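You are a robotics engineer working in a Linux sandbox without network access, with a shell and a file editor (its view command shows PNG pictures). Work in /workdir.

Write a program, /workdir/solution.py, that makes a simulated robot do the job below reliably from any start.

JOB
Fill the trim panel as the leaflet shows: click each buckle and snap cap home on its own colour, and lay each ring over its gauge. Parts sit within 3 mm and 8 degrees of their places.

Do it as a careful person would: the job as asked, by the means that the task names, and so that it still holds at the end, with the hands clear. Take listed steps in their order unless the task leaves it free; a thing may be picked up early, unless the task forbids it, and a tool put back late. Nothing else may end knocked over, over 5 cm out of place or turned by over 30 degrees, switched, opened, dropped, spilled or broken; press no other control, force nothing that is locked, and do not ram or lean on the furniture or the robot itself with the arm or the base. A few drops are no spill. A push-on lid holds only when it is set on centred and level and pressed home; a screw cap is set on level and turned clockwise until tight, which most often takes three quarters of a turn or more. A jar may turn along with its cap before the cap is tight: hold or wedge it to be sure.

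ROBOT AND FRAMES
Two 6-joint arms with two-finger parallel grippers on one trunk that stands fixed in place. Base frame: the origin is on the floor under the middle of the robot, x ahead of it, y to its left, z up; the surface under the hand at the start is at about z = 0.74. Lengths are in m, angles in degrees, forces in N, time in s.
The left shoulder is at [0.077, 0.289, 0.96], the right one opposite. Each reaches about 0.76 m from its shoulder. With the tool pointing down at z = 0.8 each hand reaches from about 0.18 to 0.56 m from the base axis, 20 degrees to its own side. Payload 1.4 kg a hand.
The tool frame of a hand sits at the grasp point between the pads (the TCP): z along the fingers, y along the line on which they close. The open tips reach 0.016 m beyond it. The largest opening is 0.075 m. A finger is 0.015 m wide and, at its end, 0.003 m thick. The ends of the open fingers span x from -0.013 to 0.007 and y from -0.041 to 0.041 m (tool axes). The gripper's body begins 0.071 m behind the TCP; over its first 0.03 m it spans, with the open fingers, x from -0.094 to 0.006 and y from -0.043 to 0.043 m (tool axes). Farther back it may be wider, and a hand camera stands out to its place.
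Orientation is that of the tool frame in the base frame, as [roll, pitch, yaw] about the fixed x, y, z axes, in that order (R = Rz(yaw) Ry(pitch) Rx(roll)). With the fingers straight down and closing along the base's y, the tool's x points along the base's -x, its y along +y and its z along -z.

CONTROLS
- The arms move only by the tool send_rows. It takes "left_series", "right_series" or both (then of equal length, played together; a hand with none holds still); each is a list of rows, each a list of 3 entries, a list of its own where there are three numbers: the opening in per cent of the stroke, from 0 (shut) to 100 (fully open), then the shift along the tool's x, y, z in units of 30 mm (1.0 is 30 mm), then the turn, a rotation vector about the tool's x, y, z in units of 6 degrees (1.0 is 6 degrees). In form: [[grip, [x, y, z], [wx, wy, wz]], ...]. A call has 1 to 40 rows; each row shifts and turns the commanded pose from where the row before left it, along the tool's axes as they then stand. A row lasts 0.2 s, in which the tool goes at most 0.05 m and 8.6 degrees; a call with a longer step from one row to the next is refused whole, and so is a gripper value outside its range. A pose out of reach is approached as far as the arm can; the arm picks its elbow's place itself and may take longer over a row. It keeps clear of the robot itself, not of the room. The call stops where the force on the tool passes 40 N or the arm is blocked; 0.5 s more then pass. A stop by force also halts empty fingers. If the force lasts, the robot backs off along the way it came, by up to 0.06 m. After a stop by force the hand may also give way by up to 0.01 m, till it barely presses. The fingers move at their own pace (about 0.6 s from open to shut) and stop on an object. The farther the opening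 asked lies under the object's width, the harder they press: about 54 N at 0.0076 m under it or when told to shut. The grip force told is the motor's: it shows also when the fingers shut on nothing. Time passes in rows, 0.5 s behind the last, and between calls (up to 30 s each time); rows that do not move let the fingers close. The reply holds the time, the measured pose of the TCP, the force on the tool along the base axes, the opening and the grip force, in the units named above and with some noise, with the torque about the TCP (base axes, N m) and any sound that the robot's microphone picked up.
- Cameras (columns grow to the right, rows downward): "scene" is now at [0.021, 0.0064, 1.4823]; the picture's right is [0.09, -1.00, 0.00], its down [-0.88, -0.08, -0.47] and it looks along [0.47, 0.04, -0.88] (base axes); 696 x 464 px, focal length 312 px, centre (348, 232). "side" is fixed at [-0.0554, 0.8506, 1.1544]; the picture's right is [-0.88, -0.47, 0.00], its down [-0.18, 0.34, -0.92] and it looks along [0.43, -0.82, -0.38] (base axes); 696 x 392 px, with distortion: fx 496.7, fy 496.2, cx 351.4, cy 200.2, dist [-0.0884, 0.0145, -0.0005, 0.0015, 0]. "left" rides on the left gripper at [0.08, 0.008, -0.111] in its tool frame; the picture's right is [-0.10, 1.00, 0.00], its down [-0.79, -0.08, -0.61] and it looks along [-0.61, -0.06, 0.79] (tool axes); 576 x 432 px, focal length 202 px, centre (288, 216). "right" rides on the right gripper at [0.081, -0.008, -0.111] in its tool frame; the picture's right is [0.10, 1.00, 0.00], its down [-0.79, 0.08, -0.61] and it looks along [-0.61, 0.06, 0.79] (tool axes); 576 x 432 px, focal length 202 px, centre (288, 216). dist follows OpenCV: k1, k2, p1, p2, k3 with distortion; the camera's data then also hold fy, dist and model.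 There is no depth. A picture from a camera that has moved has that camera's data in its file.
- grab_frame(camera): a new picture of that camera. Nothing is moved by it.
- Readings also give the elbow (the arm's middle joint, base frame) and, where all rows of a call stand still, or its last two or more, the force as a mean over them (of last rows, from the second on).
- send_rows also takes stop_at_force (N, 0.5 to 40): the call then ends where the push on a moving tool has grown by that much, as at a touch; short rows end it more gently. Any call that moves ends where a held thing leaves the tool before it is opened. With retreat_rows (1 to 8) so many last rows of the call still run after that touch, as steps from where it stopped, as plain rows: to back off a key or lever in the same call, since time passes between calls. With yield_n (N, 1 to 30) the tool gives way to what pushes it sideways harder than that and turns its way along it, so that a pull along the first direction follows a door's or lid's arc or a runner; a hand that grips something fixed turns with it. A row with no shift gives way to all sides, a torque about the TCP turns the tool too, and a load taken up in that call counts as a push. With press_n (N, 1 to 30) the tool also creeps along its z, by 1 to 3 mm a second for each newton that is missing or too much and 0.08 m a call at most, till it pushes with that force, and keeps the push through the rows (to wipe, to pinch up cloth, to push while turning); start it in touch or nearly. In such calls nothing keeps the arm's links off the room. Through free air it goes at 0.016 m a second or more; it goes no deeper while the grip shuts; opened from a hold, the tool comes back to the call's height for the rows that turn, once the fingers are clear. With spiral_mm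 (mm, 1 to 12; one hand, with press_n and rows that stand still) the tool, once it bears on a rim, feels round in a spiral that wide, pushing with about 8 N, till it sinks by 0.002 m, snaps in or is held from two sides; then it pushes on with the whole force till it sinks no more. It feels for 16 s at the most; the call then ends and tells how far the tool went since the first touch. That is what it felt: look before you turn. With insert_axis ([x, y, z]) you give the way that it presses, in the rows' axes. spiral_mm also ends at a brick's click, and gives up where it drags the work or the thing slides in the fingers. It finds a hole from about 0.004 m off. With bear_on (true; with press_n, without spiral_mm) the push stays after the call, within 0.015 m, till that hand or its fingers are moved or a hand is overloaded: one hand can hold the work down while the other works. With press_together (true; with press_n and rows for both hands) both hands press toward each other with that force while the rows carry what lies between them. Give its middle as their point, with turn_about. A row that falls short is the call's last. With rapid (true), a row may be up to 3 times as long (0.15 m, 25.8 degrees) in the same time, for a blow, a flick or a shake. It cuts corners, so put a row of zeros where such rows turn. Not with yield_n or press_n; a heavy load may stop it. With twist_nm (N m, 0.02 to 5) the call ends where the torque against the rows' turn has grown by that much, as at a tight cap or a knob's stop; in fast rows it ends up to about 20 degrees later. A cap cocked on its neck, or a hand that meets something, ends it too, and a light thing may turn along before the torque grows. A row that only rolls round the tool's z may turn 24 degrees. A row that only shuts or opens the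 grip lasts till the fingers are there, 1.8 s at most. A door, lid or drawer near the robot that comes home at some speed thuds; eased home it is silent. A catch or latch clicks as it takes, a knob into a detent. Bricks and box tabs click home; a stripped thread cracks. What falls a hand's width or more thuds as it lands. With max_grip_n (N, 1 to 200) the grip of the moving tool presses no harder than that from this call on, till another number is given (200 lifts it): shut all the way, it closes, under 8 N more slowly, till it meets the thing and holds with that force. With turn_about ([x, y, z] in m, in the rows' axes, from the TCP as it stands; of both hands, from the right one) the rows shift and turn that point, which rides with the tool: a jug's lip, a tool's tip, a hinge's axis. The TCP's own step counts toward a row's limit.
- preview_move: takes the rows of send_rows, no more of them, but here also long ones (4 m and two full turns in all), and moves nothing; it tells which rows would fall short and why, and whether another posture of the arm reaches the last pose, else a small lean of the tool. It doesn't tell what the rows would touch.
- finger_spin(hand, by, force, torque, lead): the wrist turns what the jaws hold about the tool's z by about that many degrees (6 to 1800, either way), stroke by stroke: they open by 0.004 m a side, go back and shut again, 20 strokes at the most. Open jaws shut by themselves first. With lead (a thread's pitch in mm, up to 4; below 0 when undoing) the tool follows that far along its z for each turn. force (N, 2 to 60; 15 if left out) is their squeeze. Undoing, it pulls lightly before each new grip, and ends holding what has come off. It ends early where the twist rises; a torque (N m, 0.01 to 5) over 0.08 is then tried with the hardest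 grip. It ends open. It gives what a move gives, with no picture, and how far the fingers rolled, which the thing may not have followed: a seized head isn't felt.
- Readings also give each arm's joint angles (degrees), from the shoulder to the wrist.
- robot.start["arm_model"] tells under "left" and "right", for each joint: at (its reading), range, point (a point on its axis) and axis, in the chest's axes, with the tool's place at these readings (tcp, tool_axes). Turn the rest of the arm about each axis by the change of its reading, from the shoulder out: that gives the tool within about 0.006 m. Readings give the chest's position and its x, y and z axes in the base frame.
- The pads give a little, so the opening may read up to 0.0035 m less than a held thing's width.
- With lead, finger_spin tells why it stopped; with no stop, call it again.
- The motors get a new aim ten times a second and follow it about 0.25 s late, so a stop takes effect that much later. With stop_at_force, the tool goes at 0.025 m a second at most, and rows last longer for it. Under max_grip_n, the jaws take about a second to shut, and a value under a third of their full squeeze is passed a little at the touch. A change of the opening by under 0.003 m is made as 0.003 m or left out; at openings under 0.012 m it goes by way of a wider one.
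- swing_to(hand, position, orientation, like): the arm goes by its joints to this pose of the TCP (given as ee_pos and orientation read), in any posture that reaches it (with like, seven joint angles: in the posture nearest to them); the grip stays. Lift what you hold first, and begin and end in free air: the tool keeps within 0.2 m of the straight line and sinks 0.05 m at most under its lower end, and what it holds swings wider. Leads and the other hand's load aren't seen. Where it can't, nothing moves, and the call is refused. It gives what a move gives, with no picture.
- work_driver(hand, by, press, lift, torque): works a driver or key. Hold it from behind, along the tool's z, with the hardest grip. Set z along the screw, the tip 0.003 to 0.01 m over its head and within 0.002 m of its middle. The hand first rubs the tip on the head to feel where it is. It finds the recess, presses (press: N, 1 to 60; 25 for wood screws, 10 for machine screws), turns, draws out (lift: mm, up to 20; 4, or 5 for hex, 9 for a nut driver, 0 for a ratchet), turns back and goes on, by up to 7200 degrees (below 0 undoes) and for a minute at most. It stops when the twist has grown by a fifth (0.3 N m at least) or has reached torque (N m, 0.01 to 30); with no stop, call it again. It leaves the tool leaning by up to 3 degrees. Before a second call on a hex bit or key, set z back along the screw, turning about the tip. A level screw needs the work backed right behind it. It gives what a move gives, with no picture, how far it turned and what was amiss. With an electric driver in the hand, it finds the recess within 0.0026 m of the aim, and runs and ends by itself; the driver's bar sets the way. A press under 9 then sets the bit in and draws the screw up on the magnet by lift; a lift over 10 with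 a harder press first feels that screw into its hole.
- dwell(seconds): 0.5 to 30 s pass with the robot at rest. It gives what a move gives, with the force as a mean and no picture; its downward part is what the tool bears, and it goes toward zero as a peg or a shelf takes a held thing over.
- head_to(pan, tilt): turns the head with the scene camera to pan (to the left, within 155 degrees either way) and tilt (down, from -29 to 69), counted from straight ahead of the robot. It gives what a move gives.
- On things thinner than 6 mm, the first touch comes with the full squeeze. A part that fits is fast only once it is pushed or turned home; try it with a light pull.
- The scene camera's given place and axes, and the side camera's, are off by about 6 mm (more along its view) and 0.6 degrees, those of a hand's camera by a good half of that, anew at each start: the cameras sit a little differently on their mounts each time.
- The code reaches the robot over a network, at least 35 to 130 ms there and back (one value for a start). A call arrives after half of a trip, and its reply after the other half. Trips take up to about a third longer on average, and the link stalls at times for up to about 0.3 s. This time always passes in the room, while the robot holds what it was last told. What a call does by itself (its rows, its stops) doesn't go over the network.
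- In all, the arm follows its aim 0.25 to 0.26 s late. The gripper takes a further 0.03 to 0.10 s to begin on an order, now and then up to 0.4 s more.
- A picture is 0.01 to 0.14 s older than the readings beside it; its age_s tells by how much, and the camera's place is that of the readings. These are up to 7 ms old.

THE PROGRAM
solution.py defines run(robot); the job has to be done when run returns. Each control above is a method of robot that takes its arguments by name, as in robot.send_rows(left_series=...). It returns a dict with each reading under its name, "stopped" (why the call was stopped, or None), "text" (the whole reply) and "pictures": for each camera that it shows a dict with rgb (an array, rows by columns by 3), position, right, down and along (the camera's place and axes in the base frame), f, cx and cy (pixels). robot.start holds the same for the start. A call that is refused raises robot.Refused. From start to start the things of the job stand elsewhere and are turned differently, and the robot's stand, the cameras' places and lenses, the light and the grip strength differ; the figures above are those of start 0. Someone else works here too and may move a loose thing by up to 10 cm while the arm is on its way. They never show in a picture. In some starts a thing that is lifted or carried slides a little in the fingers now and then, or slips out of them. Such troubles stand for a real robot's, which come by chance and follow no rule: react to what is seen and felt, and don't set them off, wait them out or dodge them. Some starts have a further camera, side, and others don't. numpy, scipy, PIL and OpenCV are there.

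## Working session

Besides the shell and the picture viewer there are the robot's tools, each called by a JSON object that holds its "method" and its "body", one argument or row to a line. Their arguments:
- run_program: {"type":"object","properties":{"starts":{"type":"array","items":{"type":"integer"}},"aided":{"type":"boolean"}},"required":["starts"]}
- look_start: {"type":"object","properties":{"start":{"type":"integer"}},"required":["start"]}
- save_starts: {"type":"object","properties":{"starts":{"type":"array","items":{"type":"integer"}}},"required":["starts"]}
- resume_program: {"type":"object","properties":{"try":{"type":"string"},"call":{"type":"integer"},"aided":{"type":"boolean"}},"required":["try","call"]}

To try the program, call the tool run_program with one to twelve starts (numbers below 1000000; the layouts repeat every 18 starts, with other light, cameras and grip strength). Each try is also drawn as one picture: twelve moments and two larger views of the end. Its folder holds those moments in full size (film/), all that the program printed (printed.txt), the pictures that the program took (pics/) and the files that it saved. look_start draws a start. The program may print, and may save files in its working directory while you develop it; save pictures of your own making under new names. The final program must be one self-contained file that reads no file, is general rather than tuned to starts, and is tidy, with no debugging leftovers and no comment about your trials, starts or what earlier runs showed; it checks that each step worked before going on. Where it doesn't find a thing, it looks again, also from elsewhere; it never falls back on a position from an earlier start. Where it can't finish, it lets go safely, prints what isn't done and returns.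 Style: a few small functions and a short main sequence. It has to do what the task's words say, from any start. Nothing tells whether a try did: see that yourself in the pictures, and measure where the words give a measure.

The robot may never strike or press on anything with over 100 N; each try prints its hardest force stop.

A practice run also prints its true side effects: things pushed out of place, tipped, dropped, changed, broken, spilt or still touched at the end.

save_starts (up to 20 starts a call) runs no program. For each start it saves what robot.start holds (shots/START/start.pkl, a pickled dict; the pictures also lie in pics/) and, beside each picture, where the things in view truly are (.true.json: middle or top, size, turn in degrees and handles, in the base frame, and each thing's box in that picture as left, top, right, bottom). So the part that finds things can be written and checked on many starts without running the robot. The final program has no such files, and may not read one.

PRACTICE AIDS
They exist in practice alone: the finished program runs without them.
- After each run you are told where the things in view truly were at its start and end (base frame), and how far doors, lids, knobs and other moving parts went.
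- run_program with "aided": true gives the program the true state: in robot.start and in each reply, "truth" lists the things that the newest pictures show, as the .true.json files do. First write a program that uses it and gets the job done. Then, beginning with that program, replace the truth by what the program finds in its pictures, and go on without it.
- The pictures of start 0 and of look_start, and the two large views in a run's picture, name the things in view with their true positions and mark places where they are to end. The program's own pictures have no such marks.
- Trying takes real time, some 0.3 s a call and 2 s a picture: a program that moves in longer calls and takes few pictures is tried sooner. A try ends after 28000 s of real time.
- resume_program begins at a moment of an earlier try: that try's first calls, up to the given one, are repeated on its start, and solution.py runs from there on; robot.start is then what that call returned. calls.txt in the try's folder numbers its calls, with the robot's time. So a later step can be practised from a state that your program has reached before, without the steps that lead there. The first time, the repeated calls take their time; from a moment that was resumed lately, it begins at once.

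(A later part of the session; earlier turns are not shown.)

```bash
cd /workdir; ls; wc -l src/*.py; cat mk.sh; cat src/f_skills.py
```

```text
T0.pkl
T1.pkl
ba.py
ba2.py
ba3.py
bl.py
cams.pkl
ce.py
ce2.py
ce3.py
cs.py
d1.py
d2.py
d3.py
dg.py
dg2.py
dr.py
e1.py
e2.py
e3.py
e4.py
e5.py
ed.py
fing.py
he.py
he2.pkl
he2.py
he3.py
he4.pkl
he4.py
he5.py
he6.py
he7.pkl
he7.py
he8.py
home.pkl
home2.pkl
home3.pkl
hs.py
hs2.py
hs3.py
hv.py
k1.py
kc.py
kc2.py
kc3.py
kin.py
ks.py
lib0.py
mk.sh
old
pf.py
pics
pl.py
pm.py
pm2.py
pm3.py
prof.py
ps.py
re1.py
re2.py
reach.py
rect.py
rg.py
rs.py
runs
sc.py
sc2.py
sc3.py
shots
sl.py
solution.py
src
start0
su.py
su2.py
t.py
t1.py
t2.py
tm.py
v
vb.py
vis0.py
vl.py
vm.py
vp.py
vq.py
x1.py
x10.py
x11.py
x12.py
x13.py
x13a.py
x14.py
x15.py
x16.py
x17.py
x17a.py
x18.py
x18a.py
x19.py
x2.py
x3.py
x4.py
x5.py
x6.py
x7.py
x8.py
x9.py
xf.py
xl.py
xlib.py
z.py
zz.py
  112 src/a_kin.py
  205 src/b_models.py
  221 src/c_vision.py
  294 src/d_hand.py
  117 src/e_cell.py
  302 src/f_skills.py
 1251 total
#!/bin/sh
cd /workdir; cat src/*.py xl.py "$@" > solution.py; python -c "import solution"

# ---------------------------------------------------------------- skills

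def loosely(part, mm, degrees, dz=0.5, tilt=0.3):
    """The doubt about a part that lies on a known level."""
    return doubt(mm, mm, dz, tilt, tilt, degrees if part.period > 15 else 0.01)


def locate(cell, part):
    """Find the part with the head camera, then from nearby with a hand's. Tells whether it was found.
    After misses it looks from other sides, and in the end a fainter likeness will do."""
    found = cell.candidates(cell.scene, part, TABLE, 2)
    part.pose = found[0][1] if found and len(part.mirages) < 3 else part.goal
    hand, (x, y) = min(cell.hands, key=lambda hand: hand.distance(part.pose)), part.pose[:2, 3]
    back = spin(z=hand.bearing(part.pose))[:2, 0] * max(min(50, x - hand.origin()[0, 3] - 240), hand.distance(part.pose) - 600)
    hand.opening = 75
    hand.hover(hand.poised(shift(*(x, y) - back, 50), 12, (0, 15, -15)[part.misses % 3]), 55)
    view, seen = cell.look(hand, part), []
    for score, T in cell.candidates(view, part, (x - 150, x + 150, y - 150, y + 150), 1.5)[:4]:
        pose, _, share = align(view, part.model, inv(view.pose) @ T, loosely(part, 4, 6, 2))
        if score + share / part.clarity > (1.12 if part.misses < 3 else 1.0):
            seen.append((score + share, level(view.pose @ pose, T[2, 3])))
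    hand.expect(loosely(part, 3, 3))
    pose = hand.sight(view, part.model, max(seen, key=lambda s: s[0])[1], 0.4 * part.clarity) if seen else None
    if pose is None:
        part.mirages, part.misses = [] if part.pose is part.goal else [*part.mirages, (x, y, 15)], part.misses + 1
    else:
        part.pose = pose
    if isinstance(part, Ring) and norm((part.pose - part.goal)[:2, 3]) < 20:
        seat_ring(cell, hand, part)
    return (pose is not None or part.ajar) and not part.done


def reach(cell, hand, part, tool):
    """Bring the tool over its place on the part, by sight, first from high up. Tells whether the part is still there."""
    hand.expect(loosely(part, 3, 4, 3, 5) if part.ajar else loosely(part, 3, 3))
    expected, top, enough = part.pose, part.pose[2, 3] + part.height, (0.4 if part.ajar else 0.48) * part.clarity
    part.ajar = False
    for count in range(4):
        if count < 2 and not hand.hover(part.pose @ tool, top + (45, 10)[count]):
            return False
        pose = hand.sight(cell.look(hand, part), part.model, expected, 0.7 * enough if count else enough)
        if pose is None:
            return False
        part.pose = pose
        if count and hand.steer(inv(tool), pose, 1.0, top + 2):
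            break
    return True


def close_on(hand, pose, tool):
    """Shut the fingers on a part at this pose; the tool was meant to be at this place on it."""
    hand.grip(0)
    astray = untwist(inv(tool) @ inv(pose) @ hand.pose())
    hand.held = hand.taken = twist(astray * (-1, 0, -1, 0, -1, 0)) @ inv(tool)
    hand.slips = [np.zeros(6)]


def pick(cell, hand, part, grasp):
    """Take the part. Tells whether it is in the hand."""
    touch = part.tip < 0 and part.pose[2, 3] < RAIL_Z - 1
    tool = shift(z=-part.tip * touch) @ grasp.tool
    hand.opening = min(75, grasp.width + 15 + 16 * hand.sweep(part.pose @ tool))
    if not reach(cell, hand, part, tool):
        return False
    hand.settle(inv(tool), part.pose, 1.0, 3 * touch)
    close_on(hand, part.pose, tool)
    if abs(hand.width - grasp.width + 1) > 3:
        let_go(hand)
    return hand.held is not None


def let_go(hand):
    if hand.held is not None:
        hand.relax()
        hand.grip(max(hand.width + 14, 35))
        hand.held = None
        hand.lift(CARRY_Z)


def pusher(hand, part, angle):
    """The tool's pose from which the shut fingertips move the part this way, counted outwards from the arm's bearing.
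    The hand lies on its side, as it reaches farther so. It pulls with a finger's back and pushes aside with its edge."""
    pull = angle > 150
    turn = hand.outward * (angle - (180 if pull else 90))
    axes = spin(z=hand.bearing(part.pose) + turn)
    behind = (part.outline @ (inv(axes) @ part.pose)[1, :2] * -hand.outward).max() + part.wire / 2 + 5
    x, y = (part.hook, 6) if pull else (5, -behind)
    tips = shift(*part.pose[:3, 3] + apply(axes, (x, y * hand.outward, part.height - 1)))
    return hand.poised(tips, 42, turn, 90 * hand.outward)


def drag(cell, hand, part):
    """Move a part that lies too far for a grasp along the first leg of a free way towards the arm."""
    angles = np.r_[90:130:5, 160:201:10]
    tools = np.array([pusher(hand, part, angle) for angle in angles])
    ways = np.array([spin(z=hand.bearing(part.pose) + hand.outward * angle)[:2, 0] for angle in angles])
    firsts = [(i, length) for i in range(len(angles)) for length in (20, 30, 45, 60, 80, 120, 180, 240)]
    legs = np.array([[(ways[i] * length, way * pull) for way in ways[-5::2] for pull in (0, 40, 80)] for i, length in firsts])
    lines = part.pose[:2, 3] + np.clip(np.linspace((0, -1), (2, 1), 29), 0, 1) @ legs.reshape(-1, 2, 2)
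    room, far = cell.room(part, lines), norm(lines[:, [14, -1]] - hand.origin()[:2, 3], axis=2)
    tight = (np.minimum(room[:, :1], part.radius + 8) - np.where(room > 2, room, -20)).clip(0).max(1)
    cost = (np.maximum(far, 660) @ (0.2, 1) + 3 * tight).reshape(len(firsts), -1).min(1)
    i, length = firsts[np.argmin(cost + [hand.strain(tools[i]) + 0.04 * length + 10 * (angles[i] < 150) for i, length in firsts])]
    hand.opening = 0
    if reach(cell, hand, part, inv(part.pose) @ tools[i]):
        hand.lower(part.pose[2, 3] + 3)
        hand.slide(shift(*ways[i] * (min(length, 90) + 5)) @ hand.pose(), (0, 0, -0.5))
    hand.lift(CARRY_Z)


def put_down(cell, hand, part, rest=None):
    """Set the part on the table: at this rest, or else at the easiest one."""
    if rest is None:
        rests, cramped = cell.rests(part)
        rests = rests[:, None] @ part.alike
        cost = hand.strain(rests @ inv(hand.held)) + cramped[:, None] + norm(rests - hand.pose(), axis=(2, 3)) / 100
        rest = rests[np.unravel_index(cost.argmin(), cost.shape)]
    for _ in range(2):
        if hand.holding() and hand.hover(rest @ inv(hand.taken), TABLE_Z + 16):
            hand.steer(hand.held, rest, 2.5, TABLE_Z + 8)
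            hand.lower(TABLE_Z - 5)
            break
    let_go(hand)


def inspect_hold(cell, hand, part):
    """See how the part sits in the fingers now. One odd view is outvoted by the two before it."""
    view, slack = cell.look(hand, part), doubt(2, 0.7, 1, 1, part.lean / 3.5, 3 if part.period > 15 else 0.01)
    pose, _, share = align(view, part.held_model, inv(hand.mount()) @ hand.taken, slack)
    if share > 0.5 * part.clarity:
        hand.slips.append(untwist(inv(hand.taken) @ hand.mount() @ pose))
    hand.held = hand.taken @ twist(np.median(hand.slips[-3:], axis=0))


def off_goal(hand, goal):
    return untwist(inv(goal) @ hand.pose() @ hand.held)


def line_up(cell, hand, part, entry, tolerance):
    """Carry the part over its entry and line it up, by sight, first from high up. Tells whether it is there, and level."""
    for count in range(6):
        tool = entry @ inv(hand.taken @ level(inv(hand.taken) @ hand.held, 0))
        z = hand.height(hand.joints(tool)) + 10
        if count < 2 and not hand.hover(tool, z + (35, 0)[count]):
            return False
        inspect_hold(cell, hand, part)
        if not hand.holding() or (count and norm(off_goal(hand, entry)[3:5]) > part.lean):
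            return False
        if count and hand.steer(hand.held, entry, tolerance, z - 4):
            break
    return True


def in_socket(hand, goal):
    return all(abs(off_goal(hand, goal)[:3] + (10, 0, 0)) < (15, 6, 6))


def click_buckle(cell, hand, part, goal):
    """Slide the tongue in, swaying and with its prongs raised, and push it home. If it jams, a new grip takes the
    strain off it; if that doesn't help, it is drawn out. Tells whether it stays in its socket."""
    if not in_socket(hand, goal):
        if not line_up(cell, hand, part, goal @ part.entry, 0.6):
            return False
        hand.settle(hand.held, goal @ part.entry, 0.6)
    for push in (1.2, 2.0):
        if off_goal(hand, goal)[0] < -7:
            hand.slide(goal @ shift(x=-6) @ spin(y=-1.1) @ inv(hand.held), (push, 0, -0.5), 2.2)
    for forces in ((17, 22, 25, 30), (20, 25, 30, 35)):
        if all(abs(off_goal(hand, goal)[:3] + (2, 0, 0)) < (7, 3.5, 4)) and not hand.clicked:
            if not hand.press((1, 0, -0.08), forces):
                hand.grip(hand.width + 6)
                hand.grip(0)
    for pull in (0.5, 2, 5):
        if not hand.clicked and in_socket(hand, goal):
            hand.slide(goal @ shift(x=-33) @ inv(hand.held), (-pull, 0, 0), pull / 2)
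    return hand.clicked or in_socket(hand, goal)


def snap_cap(cell, hand, part, goal):
    """Set the cap on its stud and push it home. If the fingertips come to a stop first, take it higher up."""
    if not line_up(cell, hand, part, goal @ part.entry, 0.4):
        return False
    hand.lower(goal[2, 3] + part.tip - 2)
    if off_goal(hand, goal)[2] > 3.3:
        hand.rub(2, 2)
    pose = hand.pose() @ hand.held
    if off_goal(hand, goal)[2] < 3.3 and not hand.press((0, 0, -1), (11, 16, 22)):
        hand.grip(hand.width + 10)
        if not hand.clicked:
            hand.rise(goal[2, 3] + part.tip + 0.5)
            close_on(hand, pose, inv(hand.taken))
            hand.press((0, 0, -1), (16, 22, 28))
    return hand.clicked


def lay_ring(cell, hand, part, goal):
    """Lower the ring over its gauge till the fingertips are on the panel."""
    if not line_up(cell, hand, part, goal @ part.entry, 0.4):
        return False
    hand.lower(-3)
    if hand.height() > 1.5:
        hand.rub(1.5, 2)
    return hand.height() < 7.5 and norm(off_goal(hand, goal)[:2]) < 7


def ring_pose(view, part):
    """How a ring lies at its gauge: at its goal if it is flat round it, else caught on its top. None if it doesn't show."""
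    gauge, fits = inv(view.pose) @ part.goal, []
    for seat in [np.eye(4), *part.perches]:
        slack = loosely(part, 1.2, 4, 0.4, 1.5) if seat[2, 3] else loosely(part, 1, 2.8, 0.4, 0.5)
        score, (pose, _, share) = refine(view, part.laid_model, gauge @ seat, gauge @ seat, inv(slack))
        fits.append((score + 0.35 * sharpness(view, part.laid_model, pose), share, view.pose @ pose if seat[2, 3] else part.goal))
    red, green, _ = sample(view.image, view.pixels(apply(gauge, part.gauge_top))[None])[0].T
    _, share, pose = max(fits[int(np.mean(red > 1.22 * green + 3) < 0.96):], key=lambda fit: fit[0])
    return pose if share > 0.45 else None


def nudge(cell, hand, part):
    """With the shut fingertips inside a ring that is caught on top of its gauge, push its raised side off."""
    off = (part.pose - part.goal)[:2, 3]
    tips = part.goal @ shift(*off / 2, GAUGE_Z)
    way = -off / 2 - off / norm(off) * ((part.outline @ spin(z=heading(part.pose))[:2, :2].T @ -off).max() / norm(off) - 1)
    tool, hand.opening = hand.poised(tips, 15, way=way), 0
    if hand.hover(tool, 20):
        cell.look(hand, part)
        hand.steer(inv(tool) @ tips, tips, 1.0, 15)
        hand.lower(GAUGE_Z + 0.5)
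        hand.slide(shift(*way) @ tool, (0, 0, 0))
    hand.lift(CARRY_Z)
    hand.grip(75)


def seat_ring(cell, hand, part):
    """Look whether the ring lies flat round its gauge, and nudge it till it does."""
    for count in range(6):
        hand.lift(65)
        pose = ring_pose(cell.look(hand, part), part)
        part.done, part.ajar = pose is part.goal, pose is not None and pose is not part.goal
        if not part.ajar:
            return
        part.pose = level(pose, 0)
        if count < 5:
            nudge(cell, hand, part)


# ---------------------------------------------------------------- the job

FITTING = {Tongue: click_buckle, Cap: snap_cap, Ring: lay_ring}


def fit(cell, hand, part, goal):
    """Put the held part in its place and let go of it there."""
    hand.clicked = False
    for _ in range(3):
        if hand.holding() and FITTING[type(part)](cell, hand, part, goal):
            part.pose = level(hand.pose() @ hand.held, 0)
            let_go(hand)
            part.done, part.ajar = hand.clicked, not hand.clicked
    if isinstance(part, Ring) and not hand.holding():
        let_go(hand)
        seat_ring(cell, hand, part)


def advance(cell, part):
    """Bring the part one move nearer to its place, and leave the hand empty."""
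    move = plan(cell, part)
    hand = move.hand
    cell.park(but=hand)
    if move.start is None:
        return drag(cell, hand, part)
    part.pose = move.start
    try:
        if not pick(cell, hand, part, move.grasp):
            part.misses += 1
        elif move.final:
            fit(cell, hand, part, move.end)
    finally:
        if hand.held is not None:
            put_down(cell, hand, part, None if move.final else move.end)


def work_on(cell, part, tries):
    for number in range(tries):
        with suppress(cell.robot.Refused, LinAlgError):
            if not part.done and cell.survey(number // 2) and (part.ajar or locate(cell, part)):
                advance(cell, part)


def run(robot):
    cell = Cell(robot)
    if cell.survey():
        for hand in cell.hands:
            cell.calibrate(hand)
        for kind in (Tongue, Cap, Ring):
            for tries in (6, 10):
                for part in cell.parts:
                    if isinstance(part, kind):
                        work_on(cell, part, tries)
    cell.park()
    missing = [part.name for part in cell.parts if not part.done]
    print("Not done: " + ", ".join(missing) if missing else "All parts are in their places.")
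```

```bash
cd /workdir; cat src/a_kin.py src/b_models.py src/c_vision.py
```

```text
"""Fills the trim panel: first the buckles, then the snap caps, then the rings.

The head camera finds the panel and the parts. The hand cameras, laid on an edge model of the panel, tell where the
soft arms truly are. Lengths are in mm and angles in degrees; poses are 4 x 4 matrices in the panel's frame.
"""
from collections import namedtuple
from contextlib import suppress

import cv2
import numpy as np
from numpy.linalg import LinAlgError, inv, norm, solve
from scipy.linalg import block_diag

# ---------------------------------------------------------------- geometry

def shift(x=0.0, y=0.0, z=0.0):
    T = np.eye(4)
    T[:3, 3] = x, y, z
    return T


def spin(x=0.0, y=0.0, z=0.0):
    """Turn given as a rotation vector."""
    T = np.eye(4)
    T[:3, :3] = cv2.Rodrigues(np.radians([x, y, z], dtype=float))[0]
    return T


def twist(v):
    return shift(*v[:3]) @ spin(*v[3:])


def untwist(T):
    R = T[:3, :3]
    axis = np.array([R[2, 1] - R[1, 2], R[0, 2] - R[2, 0], R[1, 0] - R[0, 1]]) / 2
    angle = np.degrees(np.arctan2(norm(axis), (np.trace(R) - 1) / 2))
    return np.r_[T[:3, 3], axis * angle / max(norm(axis), 1e-12)]


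def apply(T, points):
    return np.asarray(points) @ T[:3, :3].T + T[:3, 3]


def between(A, B, share):
    """The pose at this share of the straight way from A to B."""
    return A @ twist(share * untwist(inv(A) @ B))


def derivative(function, x, step=1e-3):
    """How the pose function(x) twists, in its own axes, with each entry of x."""
    back = inv(function(x))
    return np.array([untwist(back @ function(x + step * e)) / step for e in np.eye(len(x))]).T


def heading(T):
    return np.degrees(np.arctan2(T[1, 0], T[0, 0]))


def level(T, z):
    """The pose laid flat at the height z."""
    return shift(*T[:2, 3], z) @ spin(z=heading(T))


def facing(yaw=0.0, tilt=0.0):
    """Tool axes with the fingers down, turned by yaw and leaning forward by tilt."""
    return spin(z=yaw) @ spin(y=180 - tilt)


# ---------------------------------------------------------------- arms

UPPER_ARM, FOREARM, WRIST, PALM, ASIDE = 264.0, 252.24, 74.0, 166.3, 44.0
ARM_BASE = {"left": (60, 300, 960), "right": (60, -300, 960)}


def forward(q):
    """Pose of the TCP, seen from the arm's base, at the joint angles q."""
    T = spin(z=q[0]) @ shift(x=20) @ spin(y=q[1]) @ shift(z=UPPER_ARM) @ spin(y=q[2]) @ shift(z=FOREARM)
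    return T @ spin(y=q[3]) @ shift(z=WRIST) @ spin(x=q[4]) @ spin(z=q[5]) @ shift(ASIDE, 0, PALM)


def backward(T):
    """Joint angles for one or many poses of the TCP; the elbow's is negative where the pose is too far."""
    X, Y, Z = np.moveaxis(T[..., :3, :], (-2, -1), (0, 1))
    x, y, z = (row[3] - ASIDE * row[0] - PALM * row[2] for row in (X, Y, Z))
    yaw = np.arctan2(y, x)
    ahead, across = X * np.cos(yaw) + Y * np.sin(yaw), Y * np.cos(yaw) - X * np.sin(yaw)
    pitch = np.arctan2(ahead[2], Z[2]) % (2 * np.pi)
    out, up = np.hypot(x, y) - 20 - WRIST * np.sin(pitch), z - WRIST * np.cos(pitch)
    c = (out ** 2 + up ** 2 - UPPER_ARM ** 2 - FOREARM ** 2) / (2 * UPPER_ARM * FOREARM)
    elbow = np.arccos(np.clip(c, -1, 1)) - np.arccosh(np.maximum(c, 1))
    shoulder = np.arctan2(out, up) - np.arctan2(FOREARM * np.sin(elbow), UPPER_ARM + FOREARM * np.cos(elbow))
    side, roll = -np.arcsin(np.clip(across[2], -1, 1)), np.arctan2(across[0], across[1])
    return np.degrees([yaw, shoulder, elbow, pitch - shoulder - elbow, side, roll])


def read_pose(reply, side):
    roll, pitch, yaw = reply[side + "_orientation"]
    place = 1000 * np.array(reply[side + "_ee_pos"]) - ARM_BASE[side]
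    return shift(*place) @ spin(z=yaw) @ spin(y=pitch) @ spin(x=roll)


def rows_along(poses, grip):
    """Rows of send_rows that lead through the poses, none of them too long."""
    rows = []
    for A, B in zip(poses, poses[1:]):
        way = untwist(inv(A) @ B)
        count = int(max(norm(way[:3]) / 48, norm(way[3:]) / 8.3)) + 1
        for i in range(count):
            step = untwist(inv(between(A, B, i / count)) @ between(A, B, (i + 1) / count))
            rows.append([grip, (step[:3] / 30).tolist(), (step[3:] / 6).tolist()])
    return rows

# ---------------------------------------------------------------- what things look like

PAINT = {name: np.array(rgb, np.float32) for name, rgb in dict(
    table=(100, 127, 108), panel=(180, 170, 152), tray=(130, 124, 122), strip=(100, 98, 100), orange=(200, 115, 70),
    blue=(52, 70, 130), red=(160, 48, 48), white=(200, 198, 185), green=(52, 118, 64), black=(55, 53, 52),
    yellow=(190, 160, 50), gold=(185, 155, 75), silver=(195, 192, 185), dark=(0, 0, 0)).items()}
SHADES = dict(table=(0.55, 0.75, 1), panel=(0.8, 1), tray=(0.85, 1.1), orange=(1,), white=(0.9, 1.15), black=(0.5, 1.1),
              **dict.fromkeys(("blue", "red", "green", "yellow"), (0.4, 0.7, 1, 1.3)))
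SHEEN = dict(blue=55, red=65, green=45, yellow=50, black=35)
LOOKS = [(name, PAINT[name] * shade) for name, shades in SHADES.items() for shade in shades]
LOOKS += [(name, PAINT[name] + sheen) for name, sheen in SHEEN.items()]
TABLE_Z, RAIL_Z, GAUGE_Z = -8.0, 6.5, 6.6
SOCKETS = {c: (-81.5, 66.0 * (2.5 - i)) for i, c in enumerate("blue red white green black yellow".split())}
STUDS = {c: (18.4, 66.1 * (2.5 - i)) for i, c in enumerate("yellow green red black blue white".split())}
GAUGES = {s: (77.5, 80.1 * (2 - i)) for i, s in enumerate("round D square triangle oval".split())}


def arc(radius, start=0, end=360, x=0.0, y=0.0):
    angles = np.radians(np.linspace(start, end, 37))
    return np.c_[x + radius * np.cos(angles), y + radius * np.sin(angles)]


def box(x0, x1, y0, y1):
    return np.array([(x0, y0), (x1, y0), (x1, y1), (x0, y1), (x0, y0)], float)


def rounded(corners, radius):
    """Closed anticlockwise line at this distance round the corners."""
    cloud = np.concatenate([arc(radius) + corner for corner in corners]).astype(np.float32)
    hull = cv2.convexHull(cloud)[:, 0].astype(float)
    return np.vstack([hull, hull[:1]])


def trace(line, spacing):
    """Evenly spaced points of a line, and its direction at each."""
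    line = np.asarray(line, float)
    steps = np.diff(line, axis=0)
    run = np.r_[0, np.cumsum(norm(steps, axis=1))]
    count = max(1, round(run[-1] / spacing))
    at = (np.arange(count) + 0.5) * run[-1] / count
    i = np.searchsorted(run, at) - 1
    along = steps[i] / norm(steps[i], axis=1, keepdims=True)
    return line[i] + along * (at - run[i])[:, None], along


def edges(line, spacing, profile, inside, outside):
    """Edge points of a body to the left of a flat line. Of the profile's (outward, height) a picture shows the
    outermost. Gives these places, the edge's direction, its outward normal and the colours on both sides."""
    points, along = (np.pad(a, ((0, 0), (0, 1))) for a in trace(line, spacing))
    outward = np.cross(along, (0, 0, 1))
    profile = np.array(profile, float)[np.arange(8) % len(profile)]
    places = points[:, None] + outward[:, None] * profile[:, :1] + profile[:, 1:] * (0, 0, 1)
    return places, along, outward, np.tile([PAINT[inside], PAINT[outside]], (len(points), 1, 1))


def joined(models):
    return tuple(np.concatenate(arrays) for arrays in zip(*models))


GAUGE_LINES = {
    "round": arc(16.8),
    "D": np.vstack([(-10.9, -15.8), arc(15.8, -90, 90, -4.5), (-10.9, 15.8), (-10.9, -15.8)]),
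    "square": box(-13.5, 13.5, -13.5, 13.5),
    "triangle": np.array([(-11.9, -20.7), (24, 0), (-11.9, 20.7), (-11.9, -20.7)]),
    "oval": rounded([(0, -11.8), (0, 11.8)], 6.9)}


def panel_model():
    parts = [edges(box(-117.1, 117.1, -209.5, 209.5), 14, [(0, 0)], "panel", "table"),
             edges(box(2.4, 34.2, -200, 200), 14, [(0, 0.6), (0, 1.9)], "strip", "panel")]
    for colour, (x, y) in SOCKETS.items():
        for side in ([(x + 2, y - 17.8), (x + 30, y - 17.8)], [(x + 30, y + 17.8), (x + 2, y + 17.8)]):
            parts.append(edges(side, 6, [(0, 0.7), (0, 12)], colour, "panel"))
    for colour, (x, y) in STUDS.items():
        parts.append(edges(arc(13.2, x=x, y=y), 7, [(0, 3)], colour, "strip"))
    for shape, place in GAUGES.items():
        parts.append(edges(GAUGE_LINES[shape] + place, 8, [(0, 0), (0, 5.2), (-1.4, GAUGE_Z)], "orange", "panel"))
    return joined(parts)


def mirrored(*lines):
    return [half for line in lines for half in (np.array(line, float), (np.array(line) * (1, -1))[::-1])]


def tongue_model(colour):
    """A buckle's tongue: the prongs point along x from the front of its body."""
    body, bar = [(0, 1), (0, 11.25)], [(0, 3.2), (0, 8.8)]
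    rear, window = [(-25.6, 11), (-25.6, -11)], [[(-8.5, 10), (-8.5, -10)], *mirrored([(-9.5, -13.4), (-20.5, -13.4)])]
    sides = mirrored([(-25.6, -14), (-25.6, -17)], [(-24, -17.8), (-1, -17.8)], [(0, -17), (0, -14.5)], [(0, -8.5), (0, -4)])
    prongs = mirrored([(5, -13.3), (10, -13.3)], [(14.5, -15.5), (22, -13.2)], [(22, -9.9), (8, -9.9)], [(8, -2.2), (19, -2.2)])
    return joined([*(edges(line, 2.5, body, colour, "table") for line in sides),
                   *(edges(line, 2.5, bar, colour, "table") for line in [rear, [(21.9, -1), (21.9, 1)], *prongs]),
                   *(edges(line, 3, bar[1:], colour, "dark") for line in (rear, [(-21.9, -10), (-21.9, 10)])),
                   *(edges(line, 3.5, body[1:], colour, "dark") for line in window)])


def cap_model(colour, ground):
    return edges(arc(9.75), 2.2, [(0, 0.4), (0, 8.7), (-1.2, 9.9)], colour, ground)


RING_PAINTS = dict(round="silver", D="gold", square="black", triangle="silver", oval="gold")
RING_LINES = {
    "round": arc(20.95),
    "D": rounded([(-9.95, -15.3), (-9.95, 15.3), *(arc(15.3, -90, 90) * (1.12, 1) - (6.9, 0))], 5.35),
    "square": rounded(box(-10.4, 10.4, -10.4, 10.4), 7.0),
    "triangle": rounded([(-9.55, -16.5), (19.1, 0), (-9.55, 16.5)], 6.4),
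    "oval": rounded([(0, -12), (0, 12)], 10.9)}


def ring_model(shape, at_gauge=False):
    """Of a shiny wire only the crown shows, as its lower part mirrors what it lies on. Round a gauge, a black wire's
    inner side is lost in shade."""
    paint, line = RING_PAINTS[shape], RING_LINES[shape]
    crown = [(1.15, 3.85), (1.35, 3.95), (1.55, 4.2), (1.63, 4.65), (1.5, 5.15), (1.2, 5.65), (0.7, 6), (0.1, 6.15)]
    profile = arc(2.7, -80, 80, y=3.15)[1::5] if paint == "black" else crown
    sides = [line] if at_gauge and paint == "black" else [line, line[::-1]]
    return joined([edges(side, 3.2, profile, paint, "tray") for side in sides])


PANEL = panel_model()
TIP = (5, 0, 16.3)
FINGER = np.array([(5.69, 21.27, -45.01), (5.55, 7.44, -11.67), (5.39, 2.82, 14.96),
                   (4.86, 0.4, 16.48), (-7.53, -0.18, 13.75), (-44.65, 1.66, -29.18)])


def finger_lines(width):
    return [(FINGER + (0, width / 2, 0)) * (1, side, 1) for side in (-1, 1)]


def finger_model(width):
    parts = []
    for side, line in zip((-1, 1), finger_lines(width)):
        for piece, outward in ((line[:3], side), (line[3:], -side)):
            points, along = trace(piece, 4)
            parts.append((points[:, None], along, np.tile((0.0, outward, 0), (len(points), 1)),
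                          np.tile([PAINT["dark"], PAINT["tray"]], (len(points), 1, 1))))
    return joined(parts)


def depth_in_panel(x, y):
    """How far inside the outline of the panel and its two tabs a point lies."""
    return np.maximum(np.minimum(117 - abs(x), 210 - abs(y)), np.minimum(12 - abs(x), 233 - abs(y)))


Grasp = namedtuple("Grasp", "tool width awkward")


class Part:
    """A loose part. Its frame lies at its underside; pose is where it was last seen, goal where it belongs.
    It is alike after a turn by period, may rest at the levels and is gripped with the fingertips at the height tip.
    grips are the turns of the fingers, each with their shift forward and how awkward that is. It is lined up at entry
    from its goal, and may lean by so many degrees there. clarity is how much of its outline shows against the table;
    ajar tells that it was left at its place but not home."""
    levels, holes, wire, hook, tip, lean = (TABLE_Z, 0.0), [], 0, 5, 4, 7

    def __init__(self, name, paint, model, goal):
        self.name, self.paint, self.model, self.held_model, self.goal = name, paint, model, model, goal
        self.pose, self.done, self.ajar, self.mirages, self.misses = None, False, False, [], 0
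        self.clarity = dict(green=0.75, black=0.85).get(paint, 1.0)
        self.radius = norm(self.outline, axis=1).max() + self.wire / 2
        self.hull = np.vstack([np.insert(self.outline * 1.1, 2, z, axis=1) for z in (0, self.height)])
        self.alike = np.array([spin(z=turn) for turn in range(0, 360, self.period)])
        self.grasps = [self.grasp(*grip, tilt) for grip in self.grips for tilt in range(-8, 51, 2)]

    def grasp(self, turn, forward, awkward, tilt):
        across, T = self.outline @ spin(z=turn)[:2, 1], facing(0, tilt) @ shift(z=-10.5)
        middle = shift(forward, (across.max() + across.min()) / 2, self.tip - apply(T, TIP)[2])
        return Grasp(spin(z=turn) @ middle @ T, np.ptp(across) + self.wire, awkward + ((tilt - 6) / 26) ** 2)


class Tongue(Part):
    period, height, grips, holes = 360, 12, [(0, -17, 0), (180, 15, 1)], [box(-13.5, -10, -12.5, 12.5)]
    entry = shift(-31, 0, 0.5) @ spin(y=-2.2)
    outline = np.vstack(mirrored([(-28, -17.8), (0, -17.8), (0, -13.5), (12.5, -15), (24, -12.5), (24, -9.5), (0, -9.5),
                                  (0, -2.5), (21, -2.5)]))

    def __init__(self, colour):
        super().__init__(colour + " buckle", colour, tongue_model(colour), shift(*SOCKETS[colour], 0))


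class Cap(Part):
    period, height, hook, entry, grips, outline = 15, 10, 14, shift(z=4), [(0, 0, 0), (0, -2, 3)], arc(9.75)

    def __init__(self, colour):
        super().__init__(colour + " cap", colour, cap_model(colour, "table"), shift(*STUDS[colour], 3))
        self.held_model = cap_model("dark", "panel")


class Ring(Part):
    """perches are the ways in which it can be caught with one side on top of its gauge."""
    levels, tip, height, wire, entry, lean = (RAIL_Z, TABLE_Z, 0.0), -1.5, 5, 5, shift(z=2.5), 14

    def __init__(self, shape):
        self.outline, self.period = RING_LINES[shape], dict(round=15, square=90, triangle=120, oval=180, D=360)[shape]
        self.grips = dict(round=[(0, 0, 0)], square=[(0, 0, 0), (0, -8, 2)], oval=[(0, 0, 0), (90, 0, 0)],
                          triangle=[(0, -9.5, 2), (30, 0, 0), (-30, 0, 0)],
                          D=[(0, -5, 0), (0, -8, 2), (12, -4, 1), (-12, -4, 1), (24, -2, 2), (-24, -2, 2), (180, 5, 0)])[shape]
        super().__init__(shape + " ring", RING_PAINTS[shape], ring_model(shape), shift(*GAUGES[shape], 0))
        self.laid_model, turns = ring_model(shape, True), [spin(z=turn) for turn in range(0, 360, 45)]
        self.perches = [T @ shift(off, 0, 3.1) @ spin(y=np.degrees(6.2 / np.ptp(self.outline @ T[:2, 0]))) @ inv(T)
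                        for T in turns for off in (3, 6, 10, 14)]
        rim = GAUGE_LINES[shape].astype(np.float32)
        self.gauge_top = [(x, y, GAUGE_Z) for x in range(-24, 25) for y in range(-24, 25)
                          if 2.5 < cv2.pointPolygonTest(rim, (x, y), True) < 7]

# ---------------------------------------------------------------- seeing

def sample(image, uv, quality=cv2.INTER_CUBIC):
    return cv2.remap(image, uv.astype(np.float32), None, quality, borderMode=cv2.BORDER_REPLICATE)


def camera_pose(picture):
    u, _, v = np.linalg.svd(np.array([picture["right"], picture["down"], picture["along"]]).T)
    T = shift(*1000 * np.array(picture["position"]))
    T[:3, :3] = u @ v
    return T


class View:
    """A picture, balanced on the table's green, with its camera's pose and the pixels that don't count."""

    def __init__(self, picture, pose):
        image = picture["rgb"].astype(np.float32)
        r, g, b = np.moveaxis(image, -1, 0)
        table = (g > 1.1 * r) & (g > 1.04 * b) & (g > 70) & (b > 0.9 * r)
        self.gain = PAINT["table"] / (np.median(image[table], axis=0) if table.mean() > 0.01 else 1.3 * PAINT["table"])
        self.image = image * self.gain
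        self.f, self.centre, self.pose = picture["f"], np.array([picture["cx"], picture["cy"]]) - 0.5, pose
        self.hidden = np.pad(np.zeros(np.subtract(g.shape, 8), np.uint8), 4, constant_values=1)

    def pixels(self, points):
        return self.f * points[..., :2] / np.maximum(points[..., 2:], 5) + self.centre

    def hide(self, points, margin=2):
        """Leave out what lies behind these points of the camera's frame."""
        hull = cv2.convexHull(np.round(self.pixels(points.reshape(-1, 3))).astype(np.int32))
        cv2.fillConvexPoly(self.hidden, hull, 1)
        cv2.polylines(self.hidden, [hull], True, 1, 2 * margin)

    def shows(self, uv):
        return sample(self.hidden, uv, cv2.INTER_NEAREST) == 0


def silhouette(view, model, T):
    """For a model at T before the camera: its edge points, their pixels, and the outward normals in the picture."""
    places, along, outward, _ = model
    seen = apply(T, places)
    across = np.cross(seen[:, 0], along @ T[:3, :3].T)
    across *= np.where((across * (outward @ T[:3, :3].T)).sum(1) > 0, 1, -1)[:, None]
    points = places[np.arange(len(seen)), np.einsum("nkj,nj->nk", seen, across).argmax(1)]
    return points, view.pixels(apply(T, points)), across[:, :2] / norm(across[:, :2], axis=1, keepdims=True)


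def contrast(view, model):
    """For each edge, the mix of colours that rises from its outside to its inside. Shade on the table is left out."""
    inside, outside = np.minimum(model[3], 255 * view.gain).transpose(1, 0, 2)
    green = PAINT["table"] / norm(PAINT["table"])
    on_table = (model[3][:, 1] == PAINT["table"]).all(1, keepdims=True)
    step = inside - outside - on_table * np.outer((inside - outside) @ green, green)
    size = norm(step, axis=1, keepdims=True) + 1
    return step / size * np.clip(35 / size, 1, 2.5)


def rise(change, colour_step):
    """How strongly a change of colour speaks for an edge; a change of another kind than expected counts less."""
    return np.maximum((change * colour_step).sum(-1), 0.3 * norm(change, axis=-1))


def find_edges(view, uv, normal, colour_step, span):
    """How far along its normal each edge shows, within span pixels, and how much to trust it."""
    reach = np.arange(-span - 0.5, span + 0.51, 0.25)
    line = uv[:, None] + normal[:, None] * reach[:, None]
    colours = sum(sample(view.image, line + k * normal[:, None, ::-1] * (-1, 1)) for k in (-1, 0, 1)) / 3
    slope = rise(cv2.GaussianBlur(colours[:, :-4] - colours[:, 4:], (7, 1), 1.3), colour_step[:, None])
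    before, peak, after, reach = slope[:, :-2], slope[:, 1:-1], slope[:, 2:], reach[3:-3]
    worth = np.where((peak >= before) & (peak >= after), peak, 0) * np.exp(-0.5 * (reach / span) ** 2)
    best = np.arange(len(uv)), worth.argmax(1)
    offset = reach[best[1]] + 0.125 * (before - after)[best] / np.minimum((before + after - 2 * peak)[best], -1e-3)
    visible = view.shows(line[:, [0, len(reach) // 2, -1]]).all(1)
    return offset, np.clip((worth[best] - 3) / 12, 0, 1) * visible, visible


def sharpness(view, model, T):
    """How clearly the edges of a model at T before the camera show, from -0.5 to 1."""
    _, uv, normal = silhouette(view, model, T)
    inside, outside = sample(view.image, np.array([uv - normal, uv + normal]))
    return np.clip(((inside - outside) * contrast(view, model)).sum(1) / 30, -0.5, 1).mean()


def hunt(view, model, T, cov):
    """Rough poses: of many drawn round T, a few different ones whose edges show best."""
    soft, draw = cv2.GaussianBlur(view.image, (0, 0), 1.5), np.random.default_rng(0)
    points, _, normal = silhouette(view, model, T)
    step, root, best = contrast(view, model), np.linalg.cholesky(cov + 1e-6 * np.eye(6)), np.zeros((1, 6))
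    for spread, count in ((1.3, 1500), (0.35, 800), (0.12, 400)):
        drawn = np.vstack([best, best[draw.integers(len(best), size=count)] + spread * draw.normal(size=(count, 6))])
        moves = (drawn @ root.T)[:, None]
        uv = view.pixels(apply(T, points + moves[..., :3] + np.cross(np.radians(moves[..., 3:]), points)))
        change = sample(soft, uv - 1.5 * normal, cv2.INTER_LINEAR) - sample(soft, uv + 1.5 * normal, cv2.INTER_LINEAR)
        score = ((np.minimum(rise(change, step), 15) + np.clip((change * step).sum(-1), -5, 5)) * view.shows(uv)).sum(1)
        score, chosen = score - 2 * (drawn ** 2).sum(1), []
        for _ in range(4):
            chosen.append(score.argmax())
            score[abs(uv - uv[chosen[-1]]).mean((1, 2)) < 2] = -1e6
        best = drawn[chosen]
    return [T @ twist(root @ d) for d in best]


def refine(view, model, pose, T, prior):
    """Draw the pose onto the nearest edges, holding it near T with the weight prior."""
    for span in (4, 4, 3, 2.5, 2, 2):
        points, uv, normal = silhouette(view, model, pose)
        offset, trust, visible = find_edges(view, uv, normal, contrast(view, model), span)
        seen = apply(pose, points)
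        depth = np.maximum(seen[:, 2:], 5)
        slope = view.f / depth * np.c_[normal, -(normal * seen[:, :2] / depth).sum(1)] @ pose[:3, :3]
        J, astray, move = np.c_[slope, np.radians(np.cross(points, slope))], untwist(inv(T) @ pose), np.zeros(6)
        for _ in range(4):
            weight = trust / (1 + ((offset - J @ move) / (span / 4)) ** 2) / 0.6 ** 2
            told = J.T @ (J * weight[:, None])
            move = solve(told + prior, J.T @ (weight * offset) - prior @ astray)
        pose = pose @ twist(move)
    agree = (abs(offset - J @ move) < 0.8) & (trust > 0.1)
    share = agree.sum() / max(visible.sum(), 0.25 * len(uv))
    return share - 0.004 * astray @ prior @ astray, (pose, told, share)


def align(view, model, T, cov):
    """Lay a model, expected at T before the camera, on the picture's edges. cov is the doubt about T in its own axes.
    Gives the pose, what the picture tells about it (as inverse covariance) and the share of edges that agree."""
    prior = inv(cov + 1e-6 * np.eye(6))
    fits = [refine(view, model, T, T, prior)]
    if fits[0][0] < 0.85:
        fits += [refine(view, model, pose, T, prior) for pose in hunt(view, model, T, cov)]
    return max(fits, key=lambda fit: fit[0])[1]


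class Map:
    """A view laid flat on a level plane, with the rows along x and the columns along y."""

    def __init__(self, view, region, z, step):
        self.step, white = step, 255 * view.gain
        self.x, self.y = np.meshgrid(np.arange(*region[:2], step), np.arange(*region[2:], step), indexing="ij")
        uv = view.pixels(apply(inv(view.pose), np.dstack([self.x, self.y, np.full(self.x.shape, z)])))
        self.shown, self.image = view.shows(uv), sample(view.image, uv)
        tones, near = tone(self.image), dict.fromkeys(SHADES, 0)
        for name, colour in LOOKS:
            near[name] += 1 / (((tones - tone(np.minimum(colour, white))[:, None, None]) ** 2).sum(0) + 0.003) ** 2
        total = sum(near.values())
        self.like = {name: (n / total * self.shown).astype(np.float32) for name, n in near.items()}

    def ridges(self, paint):
        """How much thin wires of this paint stand out, from -1 to 1."""
        level = self.image @ np.float32(dict(gold=(0.5, 0.5, -1), silver=(0.3, 0, 0.7), black=(-0.6, -0.3, -0.6))[paint])
        return np.tanh((level - cv2.GaussianBlur(level, (0, 0), 7 / self.step)) / 45) * self.shown

    def stencil(self, lines, yaw, solid=True):
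        """How much of each pixel these shapes cover, and weights for a window round them."""
        size = int((max(norm(line, axis=1).max() for line in lines) + 12) / self.step)
        shape = np.zeros((8 * size + 4, 8 * size + 4), np.uint8)
        corners = [np.round(4 * (line @ spin(z=yaw)[:2, :2].T / self.step + size) + 1.5)[:, ::-1].astype(np.int32)
                   for line in lines]
        cv2.fillPoly(shape, corners, 1) if solid else cv2.polylines(shape, corners, True, 1, int(18 / self.step))
        window = cv2.distanceTransform(1 - shape, cv2.DIST_L2, 3) * self.step / 4 < 11
        shape, window = (cv2.resize(mask.astype(np.float32), None, fx=0.25, fy=0.25, interpolation=cv2.INTER_AREA)
                         for mask in (shape, window))
        return cv2.GaussianBlur(shape, (0, 0), 1.2 / self.step), window / window.sum()

    def peaks(self, scores, yaws, count):
        """The highest of these scores, well apart, each with its level pose."""
        best, found = np.max(scores, axis=0), []
        for _ in range(count):
            at = np.unravel_index(best.argmax(), best.shape)
            yaw = yaws[np.argmax([score[at] for score in scores])]
            found.append((best[at], shift(self.x[at], self.y[at]) @ spin(z=yaw)))
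            best[np.hypot(self.x - self.x[at], self.y - self.y[at]) < 20] = -1
        return found

    def matches(self, part, avoid, on_panel):
        """The places on the panel, or off it, that look most like the part, apart from the places to avoid."""
        allowed = self.shown & ((depth_in_panel(self.x, self.y) > -3) == on_panel)
        for x, y, reach in avoid:
            allowed &= np.hypot(self.x - x, self.y - y) > reach
        ground = self.like["table"] + self.like["tray"] + self.like["panel"] * on_panel + ~self.shown
        solid, yaws = not isinstance(part, Ring), np.arange(0, part.period - 5, 10.0)
        clue = self.like[part.paint] if solid else self.ridges(part.paint)
        setting = np.minimum(cv2.GaussianBlur(ground, (0, 0), 20 / self.step) + 0.5, 1 - 0.3 * on_panel) * allowed
        return self.peaks([correlation(clue, *self.stencil([part.outline, *part.holes], yaw, solid)) * setting for yaw in yaws],
                          yaws, 2)


def correlation(image, shape, window):
    shape = shape - (shape * window).sum()
    spread = cv2.filter2D(image ** 2, -1, window) - cv2.filter2D(image, -1, window) ** 2
    return cv2.filter2D(image, -1, shape * window) / np.sqrt((spread + 0.05) * (shape ** 2 * window).sum())


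def tone(rgb):
    """Colour as two hues and a brightness that counts less, as shade changes it."""
    r, g, b = np.moveaxis(np.log(np.maximum(rgb, 0) + 20), -1, 0)
    return np.stack([r - g, (r + g) / 2 - b, (r + g + b) / 7])


def doubt(*spreads):
    return np.diag(np.square(spreads, dtype=float))


def carried(cov, T):
    """The doubt about a pose A, as the doubt about A @ T."""
    J = derivative(lambda x: twist(x) @ T, np.zeros(6))
    return J @ cov @ J.T


def find_panel(picture):
    """The panel's pose in the robot's frame from a picture of the head camera, or None."""
    view = View(picture, camera_pose(picture))
    flat = Map(view, (200, 900, -500, 500), 754, 2.5)
    gauges, yaws = [GAUGE_LINES[s] + (0, y) for s, (_, y) in GAUGES.items()], np.arange(-40, 41, 2.0)
    scores = [correlation(flat.like["orange"], *flat.stencil(gauges, yaw)) for yaw in yaws]
    row = flat.peaks(scores, yaws, 1)[0][1]
    rough = inv(view.pose) @ row @ shift(-77.5, 0, 740 - TABLE_Z)
    cov = carried(doubt(6, 6, 10, 0.6, 0.6, 0.6), rough) + doubt(3, 3, 1, 0.1, 0.1, 1)
    pose, _, share = align(view, PANEL, rough, cov)
    return view.pose @ pose if share > 0.4 else None
```

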